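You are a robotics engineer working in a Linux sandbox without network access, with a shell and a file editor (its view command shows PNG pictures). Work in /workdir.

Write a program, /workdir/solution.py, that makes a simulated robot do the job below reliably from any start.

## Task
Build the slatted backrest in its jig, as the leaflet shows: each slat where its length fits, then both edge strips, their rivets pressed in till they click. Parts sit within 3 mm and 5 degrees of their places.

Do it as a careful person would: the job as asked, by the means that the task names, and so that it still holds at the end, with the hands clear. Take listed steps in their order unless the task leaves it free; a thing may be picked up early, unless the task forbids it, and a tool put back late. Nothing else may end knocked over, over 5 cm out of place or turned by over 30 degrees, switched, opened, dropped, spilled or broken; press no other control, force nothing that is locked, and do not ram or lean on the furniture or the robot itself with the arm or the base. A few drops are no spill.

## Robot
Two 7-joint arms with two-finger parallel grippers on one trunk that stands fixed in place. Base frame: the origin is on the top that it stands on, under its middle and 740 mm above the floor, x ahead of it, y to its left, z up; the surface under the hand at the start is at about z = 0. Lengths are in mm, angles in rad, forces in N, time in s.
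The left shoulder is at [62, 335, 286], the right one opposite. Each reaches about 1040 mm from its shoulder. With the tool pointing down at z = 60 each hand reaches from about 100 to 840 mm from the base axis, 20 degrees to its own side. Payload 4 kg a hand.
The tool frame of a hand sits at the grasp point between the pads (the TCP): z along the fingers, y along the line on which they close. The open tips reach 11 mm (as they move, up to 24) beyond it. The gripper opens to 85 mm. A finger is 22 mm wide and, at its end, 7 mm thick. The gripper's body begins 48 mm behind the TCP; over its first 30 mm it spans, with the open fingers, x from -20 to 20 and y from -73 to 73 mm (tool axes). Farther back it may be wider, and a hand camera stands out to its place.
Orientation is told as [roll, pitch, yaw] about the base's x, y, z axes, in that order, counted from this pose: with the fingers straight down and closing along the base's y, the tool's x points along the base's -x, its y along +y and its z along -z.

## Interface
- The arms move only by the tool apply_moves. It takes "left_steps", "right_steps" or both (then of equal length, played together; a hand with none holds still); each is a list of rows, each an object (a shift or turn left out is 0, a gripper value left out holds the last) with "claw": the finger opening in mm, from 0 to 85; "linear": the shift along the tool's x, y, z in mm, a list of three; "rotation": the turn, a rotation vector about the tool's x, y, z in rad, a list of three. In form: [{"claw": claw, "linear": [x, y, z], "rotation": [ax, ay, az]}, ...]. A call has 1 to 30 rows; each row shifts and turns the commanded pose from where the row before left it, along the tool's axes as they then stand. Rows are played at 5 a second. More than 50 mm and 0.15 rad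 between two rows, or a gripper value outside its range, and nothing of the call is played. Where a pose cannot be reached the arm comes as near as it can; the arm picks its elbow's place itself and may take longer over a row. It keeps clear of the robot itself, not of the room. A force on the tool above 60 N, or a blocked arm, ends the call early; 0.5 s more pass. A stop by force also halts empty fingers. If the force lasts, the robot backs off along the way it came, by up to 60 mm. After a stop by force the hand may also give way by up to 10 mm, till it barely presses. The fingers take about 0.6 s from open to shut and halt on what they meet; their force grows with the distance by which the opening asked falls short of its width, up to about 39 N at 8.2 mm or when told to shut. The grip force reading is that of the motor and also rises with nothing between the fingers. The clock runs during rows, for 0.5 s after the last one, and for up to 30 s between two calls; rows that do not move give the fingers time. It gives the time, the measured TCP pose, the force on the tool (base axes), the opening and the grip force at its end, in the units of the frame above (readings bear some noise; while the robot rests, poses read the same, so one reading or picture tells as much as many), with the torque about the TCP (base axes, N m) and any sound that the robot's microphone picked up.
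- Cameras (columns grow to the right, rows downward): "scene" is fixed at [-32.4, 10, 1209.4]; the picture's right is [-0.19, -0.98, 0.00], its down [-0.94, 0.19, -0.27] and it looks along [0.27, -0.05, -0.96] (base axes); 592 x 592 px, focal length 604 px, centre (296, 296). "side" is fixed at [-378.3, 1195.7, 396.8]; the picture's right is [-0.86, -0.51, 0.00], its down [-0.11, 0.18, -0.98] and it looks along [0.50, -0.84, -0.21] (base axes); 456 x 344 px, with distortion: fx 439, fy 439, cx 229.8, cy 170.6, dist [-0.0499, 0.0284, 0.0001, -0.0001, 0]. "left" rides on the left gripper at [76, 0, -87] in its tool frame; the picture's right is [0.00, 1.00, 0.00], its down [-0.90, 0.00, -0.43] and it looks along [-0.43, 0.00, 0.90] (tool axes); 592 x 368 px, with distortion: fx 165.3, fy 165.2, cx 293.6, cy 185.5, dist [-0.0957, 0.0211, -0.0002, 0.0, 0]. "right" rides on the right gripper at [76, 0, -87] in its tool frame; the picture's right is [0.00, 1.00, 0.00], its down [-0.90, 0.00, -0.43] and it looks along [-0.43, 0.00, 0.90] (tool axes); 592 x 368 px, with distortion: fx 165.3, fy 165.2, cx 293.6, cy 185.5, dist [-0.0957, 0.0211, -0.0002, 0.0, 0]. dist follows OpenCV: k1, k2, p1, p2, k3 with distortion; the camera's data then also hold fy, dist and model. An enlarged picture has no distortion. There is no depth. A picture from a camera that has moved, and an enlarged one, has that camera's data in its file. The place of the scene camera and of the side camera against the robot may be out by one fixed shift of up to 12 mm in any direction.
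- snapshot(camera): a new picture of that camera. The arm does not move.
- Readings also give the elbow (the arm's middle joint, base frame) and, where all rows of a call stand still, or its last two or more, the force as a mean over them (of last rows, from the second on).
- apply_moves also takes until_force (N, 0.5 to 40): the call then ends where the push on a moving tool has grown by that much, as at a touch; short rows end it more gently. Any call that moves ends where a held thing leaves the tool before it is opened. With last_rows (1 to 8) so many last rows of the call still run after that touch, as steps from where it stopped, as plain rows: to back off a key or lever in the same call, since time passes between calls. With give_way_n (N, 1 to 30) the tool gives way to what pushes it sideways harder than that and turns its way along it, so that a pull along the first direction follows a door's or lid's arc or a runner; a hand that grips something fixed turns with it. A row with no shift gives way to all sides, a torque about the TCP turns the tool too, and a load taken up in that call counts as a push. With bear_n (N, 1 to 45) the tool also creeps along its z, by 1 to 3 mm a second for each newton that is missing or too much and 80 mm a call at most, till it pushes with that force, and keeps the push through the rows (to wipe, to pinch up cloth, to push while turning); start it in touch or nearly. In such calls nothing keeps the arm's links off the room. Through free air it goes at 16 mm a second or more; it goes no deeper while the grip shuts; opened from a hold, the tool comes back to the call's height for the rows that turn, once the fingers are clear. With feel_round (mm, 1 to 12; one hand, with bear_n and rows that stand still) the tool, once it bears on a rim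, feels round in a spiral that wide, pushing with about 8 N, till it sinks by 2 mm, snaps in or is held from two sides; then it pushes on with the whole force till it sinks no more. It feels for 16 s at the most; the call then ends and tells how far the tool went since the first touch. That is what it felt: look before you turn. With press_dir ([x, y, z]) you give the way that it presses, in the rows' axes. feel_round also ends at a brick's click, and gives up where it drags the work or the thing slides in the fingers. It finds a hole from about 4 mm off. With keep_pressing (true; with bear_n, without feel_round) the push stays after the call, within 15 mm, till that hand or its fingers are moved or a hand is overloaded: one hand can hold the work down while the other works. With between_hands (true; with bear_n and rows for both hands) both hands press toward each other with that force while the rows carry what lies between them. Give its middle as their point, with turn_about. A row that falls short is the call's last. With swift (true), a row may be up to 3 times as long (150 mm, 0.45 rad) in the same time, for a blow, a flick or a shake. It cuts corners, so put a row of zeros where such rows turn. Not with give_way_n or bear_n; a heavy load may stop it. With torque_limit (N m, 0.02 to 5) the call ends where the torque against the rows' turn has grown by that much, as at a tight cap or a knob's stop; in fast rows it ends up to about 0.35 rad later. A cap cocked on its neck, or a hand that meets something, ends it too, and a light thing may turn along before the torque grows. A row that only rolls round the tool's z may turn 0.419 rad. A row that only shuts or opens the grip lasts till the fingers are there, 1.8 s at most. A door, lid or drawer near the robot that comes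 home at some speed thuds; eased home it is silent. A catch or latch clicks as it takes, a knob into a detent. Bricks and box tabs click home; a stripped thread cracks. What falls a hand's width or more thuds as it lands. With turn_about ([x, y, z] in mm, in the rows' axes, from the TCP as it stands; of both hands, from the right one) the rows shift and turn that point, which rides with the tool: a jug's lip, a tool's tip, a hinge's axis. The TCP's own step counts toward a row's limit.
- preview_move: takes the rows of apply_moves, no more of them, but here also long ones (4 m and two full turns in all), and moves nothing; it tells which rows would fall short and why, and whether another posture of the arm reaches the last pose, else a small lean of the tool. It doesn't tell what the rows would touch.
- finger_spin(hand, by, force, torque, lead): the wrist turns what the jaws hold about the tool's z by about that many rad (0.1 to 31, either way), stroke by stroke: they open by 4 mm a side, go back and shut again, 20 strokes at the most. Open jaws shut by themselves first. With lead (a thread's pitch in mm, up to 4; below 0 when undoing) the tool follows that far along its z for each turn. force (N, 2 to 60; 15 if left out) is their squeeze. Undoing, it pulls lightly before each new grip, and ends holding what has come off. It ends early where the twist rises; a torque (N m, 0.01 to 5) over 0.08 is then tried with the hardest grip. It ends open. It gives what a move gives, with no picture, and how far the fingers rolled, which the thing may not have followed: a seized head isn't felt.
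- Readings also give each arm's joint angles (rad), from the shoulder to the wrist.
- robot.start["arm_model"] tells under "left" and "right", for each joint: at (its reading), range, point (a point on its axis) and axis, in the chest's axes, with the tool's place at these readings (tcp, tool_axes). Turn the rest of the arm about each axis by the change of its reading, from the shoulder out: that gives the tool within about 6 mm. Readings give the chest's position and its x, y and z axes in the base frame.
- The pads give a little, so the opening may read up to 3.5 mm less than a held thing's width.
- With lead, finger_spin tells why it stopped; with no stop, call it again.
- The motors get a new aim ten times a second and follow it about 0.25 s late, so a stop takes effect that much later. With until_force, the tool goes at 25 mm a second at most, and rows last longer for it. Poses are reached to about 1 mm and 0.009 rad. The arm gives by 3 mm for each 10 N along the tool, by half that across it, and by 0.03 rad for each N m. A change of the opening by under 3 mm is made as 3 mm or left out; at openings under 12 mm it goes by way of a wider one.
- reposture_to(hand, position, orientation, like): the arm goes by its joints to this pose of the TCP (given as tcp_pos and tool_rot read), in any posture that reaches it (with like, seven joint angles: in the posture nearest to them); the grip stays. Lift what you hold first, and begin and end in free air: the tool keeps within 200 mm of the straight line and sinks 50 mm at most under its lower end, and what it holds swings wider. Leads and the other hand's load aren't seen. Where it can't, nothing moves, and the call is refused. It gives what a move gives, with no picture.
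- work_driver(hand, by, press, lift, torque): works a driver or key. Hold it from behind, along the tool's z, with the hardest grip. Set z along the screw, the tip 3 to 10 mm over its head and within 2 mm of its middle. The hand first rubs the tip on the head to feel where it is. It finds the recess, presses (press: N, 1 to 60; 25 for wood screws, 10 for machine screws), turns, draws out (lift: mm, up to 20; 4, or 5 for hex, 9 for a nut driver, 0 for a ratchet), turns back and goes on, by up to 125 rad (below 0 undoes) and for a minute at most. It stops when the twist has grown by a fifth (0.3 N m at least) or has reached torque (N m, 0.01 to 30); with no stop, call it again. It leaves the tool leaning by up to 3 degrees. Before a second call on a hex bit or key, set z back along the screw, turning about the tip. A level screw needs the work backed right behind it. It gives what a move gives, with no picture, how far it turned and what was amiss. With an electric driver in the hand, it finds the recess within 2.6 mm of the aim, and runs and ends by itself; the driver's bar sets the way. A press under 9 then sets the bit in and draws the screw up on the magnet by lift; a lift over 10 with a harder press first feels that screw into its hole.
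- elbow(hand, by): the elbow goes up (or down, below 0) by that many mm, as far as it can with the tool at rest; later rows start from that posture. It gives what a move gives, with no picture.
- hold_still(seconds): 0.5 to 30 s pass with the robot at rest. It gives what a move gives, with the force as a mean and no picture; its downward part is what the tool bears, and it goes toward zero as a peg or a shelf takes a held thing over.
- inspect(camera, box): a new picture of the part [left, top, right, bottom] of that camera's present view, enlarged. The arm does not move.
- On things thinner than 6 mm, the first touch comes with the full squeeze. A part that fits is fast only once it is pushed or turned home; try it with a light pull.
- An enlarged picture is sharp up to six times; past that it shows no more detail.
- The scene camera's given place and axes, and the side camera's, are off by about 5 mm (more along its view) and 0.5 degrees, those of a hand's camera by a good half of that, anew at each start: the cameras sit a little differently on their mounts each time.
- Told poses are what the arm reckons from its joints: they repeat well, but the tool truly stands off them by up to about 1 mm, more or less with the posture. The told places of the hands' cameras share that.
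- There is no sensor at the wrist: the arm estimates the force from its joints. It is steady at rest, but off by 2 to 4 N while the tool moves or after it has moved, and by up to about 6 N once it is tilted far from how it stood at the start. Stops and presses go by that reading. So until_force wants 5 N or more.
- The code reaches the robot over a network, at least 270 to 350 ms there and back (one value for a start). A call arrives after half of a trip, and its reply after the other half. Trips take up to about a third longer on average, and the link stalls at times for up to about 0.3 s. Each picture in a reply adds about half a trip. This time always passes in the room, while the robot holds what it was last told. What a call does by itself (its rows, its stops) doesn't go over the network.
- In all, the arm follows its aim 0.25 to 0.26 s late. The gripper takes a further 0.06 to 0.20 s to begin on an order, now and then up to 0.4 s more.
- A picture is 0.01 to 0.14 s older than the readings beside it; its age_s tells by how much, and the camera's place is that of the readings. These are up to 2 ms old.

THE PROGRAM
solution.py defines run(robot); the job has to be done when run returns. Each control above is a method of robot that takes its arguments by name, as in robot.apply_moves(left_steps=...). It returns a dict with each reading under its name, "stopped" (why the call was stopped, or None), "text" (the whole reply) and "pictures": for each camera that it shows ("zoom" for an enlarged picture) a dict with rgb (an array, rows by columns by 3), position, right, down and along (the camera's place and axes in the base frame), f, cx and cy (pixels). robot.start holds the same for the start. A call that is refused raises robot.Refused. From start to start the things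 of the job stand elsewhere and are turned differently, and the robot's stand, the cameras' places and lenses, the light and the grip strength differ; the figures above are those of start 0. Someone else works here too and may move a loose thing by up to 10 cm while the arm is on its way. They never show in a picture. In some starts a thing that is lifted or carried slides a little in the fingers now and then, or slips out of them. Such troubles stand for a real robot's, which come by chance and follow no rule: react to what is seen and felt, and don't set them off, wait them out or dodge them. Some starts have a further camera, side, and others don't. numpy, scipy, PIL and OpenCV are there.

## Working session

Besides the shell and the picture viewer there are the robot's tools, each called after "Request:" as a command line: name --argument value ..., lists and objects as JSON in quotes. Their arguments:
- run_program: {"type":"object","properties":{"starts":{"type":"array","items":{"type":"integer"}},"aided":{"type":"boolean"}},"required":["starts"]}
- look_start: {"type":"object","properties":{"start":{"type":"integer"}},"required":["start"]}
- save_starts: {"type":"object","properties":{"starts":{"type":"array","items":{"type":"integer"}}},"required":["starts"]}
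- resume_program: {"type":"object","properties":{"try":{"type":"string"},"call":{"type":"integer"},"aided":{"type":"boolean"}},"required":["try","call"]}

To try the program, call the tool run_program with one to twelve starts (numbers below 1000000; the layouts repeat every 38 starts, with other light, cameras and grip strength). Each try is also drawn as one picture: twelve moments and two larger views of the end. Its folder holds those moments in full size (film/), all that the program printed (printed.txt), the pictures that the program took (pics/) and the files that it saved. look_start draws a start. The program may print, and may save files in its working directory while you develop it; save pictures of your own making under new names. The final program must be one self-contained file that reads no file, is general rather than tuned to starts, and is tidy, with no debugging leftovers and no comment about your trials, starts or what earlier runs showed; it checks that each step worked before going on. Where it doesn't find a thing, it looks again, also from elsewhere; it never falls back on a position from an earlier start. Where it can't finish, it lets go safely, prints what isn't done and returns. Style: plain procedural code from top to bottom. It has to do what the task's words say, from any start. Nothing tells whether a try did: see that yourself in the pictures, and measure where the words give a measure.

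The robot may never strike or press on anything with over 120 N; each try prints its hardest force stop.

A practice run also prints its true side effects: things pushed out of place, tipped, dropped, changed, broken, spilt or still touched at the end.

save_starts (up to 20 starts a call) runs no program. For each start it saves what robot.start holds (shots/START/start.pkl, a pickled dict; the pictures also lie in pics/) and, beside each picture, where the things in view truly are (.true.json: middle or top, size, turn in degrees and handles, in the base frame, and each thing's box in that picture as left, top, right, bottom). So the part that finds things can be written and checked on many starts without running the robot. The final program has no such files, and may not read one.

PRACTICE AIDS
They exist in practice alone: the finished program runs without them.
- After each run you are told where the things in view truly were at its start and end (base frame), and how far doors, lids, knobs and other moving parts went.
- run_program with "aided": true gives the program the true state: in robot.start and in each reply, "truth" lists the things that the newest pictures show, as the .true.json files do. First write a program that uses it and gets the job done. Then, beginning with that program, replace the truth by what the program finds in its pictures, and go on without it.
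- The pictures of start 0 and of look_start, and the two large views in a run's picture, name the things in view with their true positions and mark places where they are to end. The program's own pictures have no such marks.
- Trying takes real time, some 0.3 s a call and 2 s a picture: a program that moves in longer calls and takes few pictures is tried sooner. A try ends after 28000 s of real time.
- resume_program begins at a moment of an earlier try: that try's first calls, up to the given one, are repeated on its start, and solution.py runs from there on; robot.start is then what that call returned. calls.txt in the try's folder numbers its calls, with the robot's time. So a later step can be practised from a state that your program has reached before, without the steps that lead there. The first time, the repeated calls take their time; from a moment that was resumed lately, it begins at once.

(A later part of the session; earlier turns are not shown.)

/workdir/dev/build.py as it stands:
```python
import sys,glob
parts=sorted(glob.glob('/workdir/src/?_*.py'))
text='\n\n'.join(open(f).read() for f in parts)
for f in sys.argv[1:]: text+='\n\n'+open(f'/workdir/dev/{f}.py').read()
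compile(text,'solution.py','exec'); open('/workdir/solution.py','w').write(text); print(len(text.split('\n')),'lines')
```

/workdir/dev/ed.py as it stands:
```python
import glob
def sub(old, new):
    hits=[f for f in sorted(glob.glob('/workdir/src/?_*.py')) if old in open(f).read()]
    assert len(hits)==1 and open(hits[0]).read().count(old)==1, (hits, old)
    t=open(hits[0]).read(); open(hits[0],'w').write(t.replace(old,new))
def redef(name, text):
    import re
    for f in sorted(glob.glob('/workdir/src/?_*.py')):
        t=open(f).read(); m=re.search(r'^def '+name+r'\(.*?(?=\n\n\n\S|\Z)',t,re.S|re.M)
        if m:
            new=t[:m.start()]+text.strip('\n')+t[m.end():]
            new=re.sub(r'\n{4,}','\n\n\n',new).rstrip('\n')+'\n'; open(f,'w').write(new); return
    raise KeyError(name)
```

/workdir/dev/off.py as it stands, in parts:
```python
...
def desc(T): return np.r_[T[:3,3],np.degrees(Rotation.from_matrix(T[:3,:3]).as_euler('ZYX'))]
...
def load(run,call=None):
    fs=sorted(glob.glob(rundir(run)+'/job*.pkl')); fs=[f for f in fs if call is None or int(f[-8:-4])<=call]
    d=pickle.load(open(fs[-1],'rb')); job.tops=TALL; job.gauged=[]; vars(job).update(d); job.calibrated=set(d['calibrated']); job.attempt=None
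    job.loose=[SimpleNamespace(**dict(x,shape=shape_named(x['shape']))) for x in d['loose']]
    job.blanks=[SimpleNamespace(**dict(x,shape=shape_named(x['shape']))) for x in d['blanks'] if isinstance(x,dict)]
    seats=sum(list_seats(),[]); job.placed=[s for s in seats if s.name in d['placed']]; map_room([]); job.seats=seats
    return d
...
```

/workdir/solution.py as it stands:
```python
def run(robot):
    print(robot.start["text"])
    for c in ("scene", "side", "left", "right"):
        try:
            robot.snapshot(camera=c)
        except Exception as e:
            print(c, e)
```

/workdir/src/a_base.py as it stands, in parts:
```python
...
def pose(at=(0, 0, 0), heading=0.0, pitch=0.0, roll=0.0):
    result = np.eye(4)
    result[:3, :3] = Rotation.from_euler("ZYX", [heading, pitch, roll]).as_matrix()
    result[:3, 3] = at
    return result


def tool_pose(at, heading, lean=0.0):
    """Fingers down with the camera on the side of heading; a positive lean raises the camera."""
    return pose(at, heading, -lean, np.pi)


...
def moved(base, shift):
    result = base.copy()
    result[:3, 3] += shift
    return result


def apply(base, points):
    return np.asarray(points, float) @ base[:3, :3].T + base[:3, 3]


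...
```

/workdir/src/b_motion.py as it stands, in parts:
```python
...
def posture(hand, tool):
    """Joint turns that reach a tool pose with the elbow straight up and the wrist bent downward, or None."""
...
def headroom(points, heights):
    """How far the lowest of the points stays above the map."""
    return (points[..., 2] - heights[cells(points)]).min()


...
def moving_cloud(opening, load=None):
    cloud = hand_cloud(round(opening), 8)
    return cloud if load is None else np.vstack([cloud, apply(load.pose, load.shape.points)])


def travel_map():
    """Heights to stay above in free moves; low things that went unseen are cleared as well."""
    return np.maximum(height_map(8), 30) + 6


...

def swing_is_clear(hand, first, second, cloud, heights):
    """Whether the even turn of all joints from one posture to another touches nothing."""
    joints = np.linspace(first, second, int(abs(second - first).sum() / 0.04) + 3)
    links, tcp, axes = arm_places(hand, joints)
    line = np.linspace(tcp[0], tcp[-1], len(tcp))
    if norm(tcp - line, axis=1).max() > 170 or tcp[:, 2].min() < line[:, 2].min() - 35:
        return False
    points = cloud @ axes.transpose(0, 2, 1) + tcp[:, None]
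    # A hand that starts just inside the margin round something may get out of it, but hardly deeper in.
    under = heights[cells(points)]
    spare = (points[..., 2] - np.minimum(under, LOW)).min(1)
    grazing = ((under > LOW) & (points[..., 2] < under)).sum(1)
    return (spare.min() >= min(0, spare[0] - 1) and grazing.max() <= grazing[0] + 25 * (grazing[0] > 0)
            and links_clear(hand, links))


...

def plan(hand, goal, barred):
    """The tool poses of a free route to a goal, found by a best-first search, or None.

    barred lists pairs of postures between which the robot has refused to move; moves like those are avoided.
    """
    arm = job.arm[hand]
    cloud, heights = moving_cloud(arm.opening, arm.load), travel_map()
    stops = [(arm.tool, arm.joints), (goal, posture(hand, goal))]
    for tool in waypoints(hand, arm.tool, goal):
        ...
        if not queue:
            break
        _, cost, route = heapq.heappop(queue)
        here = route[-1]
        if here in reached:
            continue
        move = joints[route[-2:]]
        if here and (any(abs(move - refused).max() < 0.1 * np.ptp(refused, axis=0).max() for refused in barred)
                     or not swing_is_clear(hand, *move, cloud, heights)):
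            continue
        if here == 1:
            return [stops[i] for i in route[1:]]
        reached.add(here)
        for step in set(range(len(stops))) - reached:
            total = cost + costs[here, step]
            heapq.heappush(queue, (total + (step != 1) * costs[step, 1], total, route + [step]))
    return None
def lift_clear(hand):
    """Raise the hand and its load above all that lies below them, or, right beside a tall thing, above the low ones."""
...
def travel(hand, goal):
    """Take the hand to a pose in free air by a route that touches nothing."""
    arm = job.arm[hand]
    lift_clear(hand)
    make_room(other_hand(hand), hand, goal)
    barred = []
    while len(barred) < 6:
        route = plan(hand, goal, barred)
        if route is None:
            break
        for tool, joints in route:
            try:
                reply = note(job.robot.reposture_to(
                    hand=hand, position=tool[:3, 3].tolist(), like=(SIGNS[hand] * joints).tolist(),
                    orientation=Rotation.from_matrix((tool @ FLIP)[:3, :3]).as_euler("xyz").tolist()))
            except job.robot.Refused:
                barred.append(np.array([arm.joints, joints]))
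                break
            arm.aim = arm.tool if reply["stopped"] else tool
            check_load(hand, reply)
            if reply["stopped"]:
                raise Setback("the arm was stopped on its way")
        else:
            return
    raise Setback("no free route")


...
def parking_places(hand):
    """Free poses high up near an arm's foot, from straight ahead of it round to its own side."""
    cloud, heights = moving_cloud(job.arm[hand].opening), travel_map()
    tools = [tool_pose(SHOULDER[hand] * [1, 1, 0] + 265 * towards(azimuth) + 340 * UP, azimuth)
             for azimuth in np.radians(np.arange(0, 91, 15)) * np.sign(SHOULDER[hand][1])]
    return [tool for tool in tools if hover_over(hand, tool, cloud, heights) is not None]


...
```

```bash
cd /workdir; cat > /tmp/fix.py <<'EOF'
exec(open('/workdir/dev/ed.py').read())
sub('''def swing_is_clear(hand, first, second, cloud, heights):
    """Whether the even turn of all joints from one posture to another touches nothing."""
''', '''def swing_is_clear(hand, first, second, cloud, heights, leeway):
    """Whether the even turn of all joints from one posture to another touches nothing.

    A hand that starts just inside the margin round a tall thing may graze it with leeway more of its points.
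    """
''')
sub('''    # A hand that starts just inside the margin round something may get out of it, but hardly deeper in.
''', '')
sub('''grazing[0] + 25 * (grazing[0] > 0)''', '''grazing[0] + leeway * (grazing[0] > 0)''')
sub('def plan(hand, goal, barred):', 'def plan(hand, goal, barred, leeway):')
sub('swing_is_clear(hand, *move, cloud, heights)', 'swing_is_clear(hand, *move, cloud, heights, leeway)')
sub('route = plan(hand, goal, barred)', 'route = plan(hand, goal, barred, 25) or plan(hand, goal, barred, 250)')
EOF
python /tmp/fix.py; awk 'length>120{print FILENAME": "FNR}' src/*.py
cat > /tmp/t5.py <<'EOF'
exec(open('dev/off.py').read())
load('047_start141',300); hand='right'; o='left'
job.arm[o].tool=parking_places(o)[2]; job.arm[o].joints=posture(o,job.arm[o].tool)
tool=pose([652.73,-701.26,65.06],*np.radians([18.44,-17.19,180]))
arm=job.arm[hand]; arm.tool=arm.aim=tool; arm.joints=posture(hand,tool); arm.opening=25; arm.load=None
for goal in (tool_pose((400,-300,80),0),tool_pose((300,-500,90),2),tool_pose((500,-200,80),-2)):
    print([(lambda p: p and [desc(x[0]).round() for x in p])(plan(hand,goal,[],k)) for k in (25,250)])
load('050_start173',440); hand='left'; o='right'
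job.arm[o].tool=pose([289.3,-462.6,340.2],*np.radians([-30,0,180])); job.arm[o].joints=posture(o,job.arm[o].tool)
arm=job.arm[hand]; arm.tool=arm.aim=pose([141.8,-260.7,26.1],1.119,0.55,-0.004)@FLIP; arm.joints=SIGNS[hand]*[1.178,0.853,-0.094,1.778,-1.239,0.328,1.955]; arm.opening=24.4; arm.load=None
job.loose=[]
def rise(hand,h): print('rise',h); arm.tool=arm.aim=moved(arm.aim,h*UP); arm.joints=posture(hand,arm.tool)
lift_clear(hand)
print([desc(x[0]).round() for x in plan(hand,tool_pose((465,180,65),np.pi/2),[],25)])
EOF
python /tmp/t5.py; for s in 175 166 169 172 176; do echo "--- $s"; grep -B7 '^!!!!' runs/050_start$s/log.txt | grep -v '^   frame\|^  plan\|^!! ' | cut -c1-190 | tail -42; done
```

```text
[None, [array([ 389., -591.,  340.,   27.,    0.,  180.]), array([ 399., -300.,   90.,    5.,    0.,  180.]), array([ 400., -300.,   80.,    0.,    0.,  180.])]]
[None, [array([ 389., -591.,  340.,   27.,    0.,  180.]), array([ 300., -500.,   90.,  115.,    0.,  180.])]]
[None, None]
rise 39.13897030150153
[array([195., -68.,  90., -71.,   0., 180.]), array([465., 180.,  65.,  90.,   0., 180.])]
--- 175
    fit slat6 pics [84, 85] [277.09 -14.51  17.63 -90.13   0.55   0.01] moved [-0.21 -0.13  0.4   0.01  0.08 -0.13] 0.82/0.00
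    fit slat6 pics [84, 85] [277.09 -11.63  17.49 -90.13   0.28   0.02] moved [ 1.12 -0.   -0.17 -0.   -0.27  0.  ] 0.69/0.00
    fit slat6 pics [84, 85] [277.08 -17.54  17.77 -90.13   0.79  -0.01] moved [-0.97 -0.    0.17  0.    0.25 -0.03] 0.60/0.00
    fit slat6 pics [84, 85] [277.09  -8.24  17.29 -90.13  -0.06   0.01] moved [ 1.74 -0.01 -0.39 -0.   -0.61 -0.  ] 0.70/0.00
    fit slat6 pics [84, 85] [277.09 -22.9   18.04 -90.12   1.28   0.02] moved [0.38 0.03 0.49 0.01 0.73 0.01] 0.57/0.00
   misfit [0.46 2.93] [   0.46   -0.22    1.64 -179.98    0.52   -0.02]
!!!! slat 7 the part does not lie in its seat pic 86 t 405.1
--- 166
    fit slat4 pics [58, 59] [368.22 351.73   0.2    2.88  -0.05   0.13] moved [-0.12 -0.03 -0.1  -0.14 -0.05  0.13] 0.00/0.00
    fit slat4 pics [58, 59] [364.3  351.62   0.15   2.87  -0.05  -0.  ] moved [ 0.08  0.08 -0.05 -0.01  0.   -0.14] 0.00/0.00
    fit slat4 pics [58, 59] [372.18 352.02   0.1    2.84  -0.06   0.25] moved [-0.03  0.09 -0.11 -0.03 -0.01  0.12] 0.00/0.00
    fit slat4 pics [58, 59] [360.4  351.41   0.15   2.81  -0.07   0.19] moved [ 0.18  0.08 -0.05 -0.06 -0.02  0.06] 0.00/0.00
    fit slat4 pics [58, 59] [376.36 352.23   0.14   2.8   -0.09   0.09] moved [ 0.16  0.09 -0.07 -0.07 -0.04 -0.05] 0.00/0.00
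!!!! slat 5 the part does not lie where it was seen pic 60 t 295.1
--
took rivet right cost 1.2/1.5 [424.62 240.07  26.72  -0.47 -32.48 180.  ] open 26 width 14.4 43.9 t 674.3
    fit rivet pics [133] [ 471.96 -121.92   59.83  -10.98   88.13   64.28] moved [-0.15 -0.68  0.22  1.6  -0.8  -0.01] 0.32/1.00
    fit rivet pics [133] [ 471.86 -121.56   59.16  -67.33   76.38    7.72] moved [ 0.47 -0.68 -0.27  1.78  0.83  0.01] 0.33/1.00
    fit rivet pics [133] [ 472.06 -121.99   59.34  101.35   77.35  176.68] moved [ 0.25 -0.6   0.4   0.65 -1.68 -0.01] 0.38/1.00
    fit rivet pics [133] [ 472.05 -121.54   59.53  -73.58   60.67    1.51] moved [ 0.07 -0.5  -0.17  0.75 -0.66 -0.  ] 0.31/1.00
    fit rivet pics [133] [ 472.25 -122.4    59.14  104.1    66.5   179.38] moved [ 0.11 -0.53  0.93  0.16 -5.14 -0.01] 0.44/1.00
!!!! rivet 1 the rivet does not sit in the fingers as it should pic 134 t 681.4
--
    fit rivet pics [160] [472.93  92.12  36.8  102.57  86.32 102.57] moved [0.72 0.09 0.18 3.59 0.8  0.03] 0.98/1.00
    fit rivet pics [160] [473.    91.84  37.01 102.27  86.69 102.27] moved [ 3.52 -0.18  0.25  3.23  0.7   0.02] 0.98/1.00
    fit rivet pics [160] [473.09  91.88  42.73 171.9   88.24 171.9 ] moved [ 0.79 -0.15  0.34  0.25  1.74  0.  ] 0.21/1.00
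== rivet 4 pic 161 call 569 t 980.4
 look left pic 161 [ 248.3   620.8   109.3    89.87   -0.06 -179.71] [ 0.99  0.4   0.01  2.12  0.    0.63 -0.57] cpu 0.2 t 984.4
 look left pic 162 [278.8  599.1  136.4  157.6   17.02 179.89] [ 1.17  0.34 -0.02  2.15 -0.46  0.69 -1.24] cpu 0.2 t 988.3
!!!! rivet 4 the part does not lie where it was seen pic 163 t 988.3
== rivet 4 pic 163 call 573 t 988.3
 look left pic 163 [ 245.8   619.2   110.1   112.51    0.   -179.89] [ 1.    0.39 -0.    2.13  0.    0.62 -0.96] cpu 0.2 t 993.3
 look left pic 164 [ 237.1   628.4   109.7    22.84    0.   -179.83] [1.03 0.4  0.   2.12 0.   0.62 0.64] cpu 0.2 t 999.7
!!!! rivet 4 the part does not lie where it was seen pic 165 t 999.7
--- 169
   misfit [0.54 1.94] [-0.37 -0.18  1.14  0.16  0.36  0.04]
== slat 5 pic 56 call 166 t 289.5
   misfit [499.43 -16.1 ] [368.45  -6.47 -16.1  -88.82   0.     0.  ]
    fit slat4 pics [56, 57] [340.32 351.7    1.1    1.24   0.2   -0.16] moved [ 0.75 -0.22  0.8   0.02  0.2  -0.16] 0.98/1.00
   reply 311.1 ['stopped in row 3 (left hand): the held thing left the tool; the commanded pose is now the measured one']
!!!! slat 5 the part slipped out of the fingers pic 58 t 311.1
--
== strip 2 pic 110 call 331 t 556.5
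   misfit [345.96 -23.6 ] [-17.08 317.1  -23.6   14.25   0.     0.  ]
    fit strip pics [110, 111] [397.66 424.39   0.38   4.74   0.44   0.18] moved [ 0.26 -0.52  0.08  0.01  0.44  0.18] 1.00/1.00
took strip left cost 1.6/1.6 [437.22 428.18  26.76   4.73   0.   180.  ] open 37 width 23.6 40.5 t 579.8
   reply 586.3 ['stopped (left hand): the held thing left the tool; the commanded pose is now the measured one']
!!!! strip 2 the part slipped out of the fingers pic 112 t 586.3
--
    fit strip pics [130, 131] [360.69 106.5   25.1   -9.61   0.06   0.77] moved [-0.68 -0.68  1.73  0.01  0.08  0.79] 0.69/0.95
   misfit [0.79 1.9 ] [-0.68 -0.68  1.73  0.01  0.08  0.79]
reviewed []
== rivet 1 pic 132 call 394 t 645.6
 look left pic 132 [ 361.1   -76.9   142.4   -45.01    0.   -179.94] [-0.93  0.62 -0.01  1.54  0.01  0.98 -0.15] cpu 0.3 t 649.2
 look left pic 133 [ 299.6  -137.1   142.8   -45.01    0.11 -179.94] [-1.09  0.66 -0.01  1.46  0.01  1.02 -0.32] cpu 0.4 t 653.4
!!!! rivet 1 the part does not lie where it was seen pic 134 t 653.4
--
    fit rivet pics [166] [472.76  89.53  36.39  99.34  85.8   99.34] moved [ 1.03  0.04 -0.18  4.15  0.68  0.02] 0.98/1.00
    fit rivet pics [166] [472.8   89.32  36.58  97.64  86.73  97.64] moved [ 3.84 -0.17 -0.13  3.24  0.43  0.01] 0.96/1.00
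    fit rivet pics [166] [472.92  89.04  41.52 137.41  86.58 137.41] moved [ 1.89 -0.44 -0.02  2.32  2.52  0.05] 0.59/1.00
== rivet 4 pic 167 call 582 t 1013.0
 look right pic 167 [ 368.8   148.5   135.1   -44.9     0.17 -179.89] [ 1.    0.76 -0.01  1.29  0.01  1.09  1.77] cpu 0.4 t 1019.4
 look right pic 168 [454.7  149.   134.6  -45.01   0.29 180.  ] [ 0.89  0.89 -0.02  1.04  0.02  1.22  1.65] cpu 0.2 t 1021.9
!!!! rivet 4 the part does not lie where it was seen pic 169 t 1021.9
== rivet 4 pic 169 call 587 t 1021.9
 look left pic 169 [ 235.2   612.6   109.     89.82    0.11 -179.71] [ 1.02  0.38 -0.01  2.16  0.01  0.61 -0.56] cpu 0.2 t 1028.1
 look left pic 170 [ 265.8   591.    136.3   157.6    17.13 -179.89] [ 1.19  0.32 -0.    2.18 -0.47  0.7  -1.19] cpu 0.2 t 1033.2
!!!! rivet 4 the part does not lie where it was seen pic 171 t 1033.2
== rivet 4 pic 171 call 593 t 1033.2
 look left pic 171 [247.7  639.6  109.3   89.99   0.   180.  ] [ 1.05  0.42 -0.03  2.07  0.02  0.65 -0.56] cpu 0.2 t 1037.6
 look left pic 172 [215.7  585.   110.1  112.39  -0.11 179.77] [ 1.01  0.31  0.02  2.27 -0.02  0.56 -0.92] cpu 0.2 t 1040.6
!!!! rivet 4 the part does not lie where it was seen pic 173 t 1040.6
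== rivet 4 pic 173 call 597 t 1040.6
 look left pic 173 [263.7  664.9  109.3  112.28   0.   179.89] [ 1.02  0.47  0.01  1.98 -0.01  0.69 -0.92] cpu 0.2 t 1044.2
 look left pic 174 [ 241.1   620.9   109.9    45.18   -0.23 -179.89] [ 1.02  0.39 -0.    2.13  0.01  0.62  0.22] cpu 0.2 t 1049.5
!!!! rivet 4 the part does not lie where it was seen pic 175 t 1049.5
--- 172
== slat 6 pic 66 call 189 t 311.8
   misfit [450.17 -16.09] [-322.89   27.45  -16.09   85.36    0.      0.  ]
    fit slat5 pics [66, 67] [ 278.53 -336.52    1.25  175.02    0.12    0.15] moved [-1.17 -1.68  0.95 -0.2   0.12  0.15] 1.00/1.00
took slat5 left cost 0.2/1.1 [ 265.26 -337.11   45.18  175.22    0.    180.  ] open 33 width 20.1 36.0 t 327.4
   reply 329.7 ['stopped (left hand): the held thing left the tool; the commanded pose is now the measured one']
!!!! slat 6 the part slipped out of the fingers pic 68 t 329.7
--
    fit strip pics [123, 124] [361.97 109.64  26.67  -9.62   1.58  -0.07] moved [-0.02 -0.03  1.11  0.03  0.48 -0.07] 0.95/0.00
    fit strip pics [123, 124] [357.91 110.29  26.98  -9.61   1.89  -0.03] moved [-0.12 -0.04  0.19  0.01  0.31  0.04] 0.77/0.00
    fit strip pics [123, 124] [366.11 108.9   26.86  -9.6    1.9   -0.04] moved [ 0.19 -0.04  0.3   0.02  0.32  0.04] 0.73/0.00
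    fit strip pics [123, 124] [354.32 110.89  27.24  -9.6    1.93  -0.07] moved [ 0.24 -0.05  0.35  0.02  0.35  0.01] 0.69/0.00
    fit strip pics [123, 124] [370.3  108.19  26.75  -9.6    1.99  -0.08] moved [ 0.45 -0.04  0.31  0.02  0.42 -0.01] 0.66/0.04
   misfit [0.54 5.89] [ 0.14  0.4   2.49  0.08  1.58 -0.1 ]
!!!! strip 2 the part does not lie in its seat pic 125 t 637.6
--
    fit rivet pics [139] [ 470.76 -122.81   36.46 -100.11   85.8  -100.11] moved [ 0.96  0.41 -0.87 -4.13  0.74 -0.03] 1.00/1.00
    fit rivet pics [139] [ 471.1  -122.95   40.05 -149.41   85.22 -149.41] moved [ 0.37  0.27 -0.53 -2.44  4.12 -0.09] 0.61/1.00
    fit rivet pics [139] [ 471.39 -123.05   43.09   76.44   87.3    76.44] moved [ 0.33  0.17 -0.25  2.62 -0.63 -0.01] 0.60/1.00
== rivet 2 pic 140 call 481 t 805.8
 look left pic 140 [ 177.9  -161.    129.6   -22.38   -0.11  179.89] [-1.33  0.64 -0.    1.56  0.    0.94 -0.94] cpu 0.2 t 809.5
 look left pic 141 [ 238.4  -100.3   129.8   -22.38    0.    179.89] [-1.17  0.56 -0.01  1.71  0.    0.87 -0.79] cpu 0.2 t 811.7
!!!! rivet 2 the part does not lie where it was seen pic 142 t 811.7
== rivet 2 pic 142 call 485 t 811.7
 look left pic 142 [ 209.4  -148.7   134.1   -22.38    0.   -179.89] [-1.26  0.63 -0.01  1.57  0.01  0.95 -0.88] cpu 0.2 t 815.1
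 look left pic 143 [270.4  -88.2  134.8  -22.38   0.   179.83] [-1.09  0.56 -0.01  1.69  0.01  0.89 -0.72] cpu 0.2 t 817.3
!!!! rivet 2 the part does not lie where it was seen pic 144 t 817.3
--
    fit rivet pics [169] [471.18  89.84  36.41 110.89  86.59 110.89] moved [ 1.08 -0.56  0.03  3.18  1.21  0.03] 1.00/1.00
    fit rivet pics [169] [471.09  90.11  39.19 -63.    87.89 -63.  ] moved [ 1.29 -0.29 -0.06 -1.88 -0.96  0.02] 0.41/1.00
    fit rivet pics [169] [ 471.12   90.31   43.38 -148.89   86.81 -148.89] moved [ 0.11 -0.09 -0.02 -1.65  2.73 -0.04] 0.18/1.00
== rivet 4 pic 170 call 630 t 1108.6
 look right pic 170 [ 143.     92.2   129.8    22.26    0.   -179.71] [ 1.36  0.5   0.01  1.83 -0.01  0.81  0.99] cpu 0.3 t 1112.5
 look right pic 171 [ 204.2    31.5   130.2    22.67    0.   -179.89] [ 1.18  0.43  0.01  1.96 -0.01  0.75  0.8 ] cpu 0.3 t 1114.8
!!!! rivet 4 the part does not lie where it was seen pic 172 t 1114.8
--- 176
took rivet left cost 1.0/1.0 [172.11 -83.5   26.71 -49.19   0.   180.  ] open 26 width 14.9 45.6 t 751.3
set down left cost 3.8/4.2 [405.   240.    27.07 -60.   -17.19 180.  ] open 0 [407.38 235.47   8.97 119.81  13.66   0.23] cpu 2.3 t 769.6
== rivet 2 pic 131 call 440 t 769.6
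 look left pic 131 [ 285.   -268.6   124.6   -89.99   -0.11  179.83] [-1.21  0.94  0.01  0.95 -0.01  1.25  0.37] cpu 0.4 t 777.5
 look left pic 132 [ 315.8  -213.7   124.4   -67.59   -0.11  179.89] [-1.13  0.84 -0.01  1.16  0.    1.14  0.05] cpu 0.2 t 780.2
!!!! rivet 2 the part does not lie where it was seen pic 133 t 780.2
```

```bash
cd /workdir; cat > /tmp/t6.py <<'EOF'
exec(open('dev/off.py').read())
load('047_start141',300); g=tool_pose((500,-200,80),-2)
print(posture('right',g), headroom(apply(g,moving_cloud(25)),travel_map()))
EOF
python /tmp/t6.py; python dev/build.py; python dev/unused.py; python dev/build.py hooks
```

```text
[0.29 0.64 0.   1.78 0.   0.73 2.29] -142.90625
2109 lines
unused global run
121
2229 lines
```

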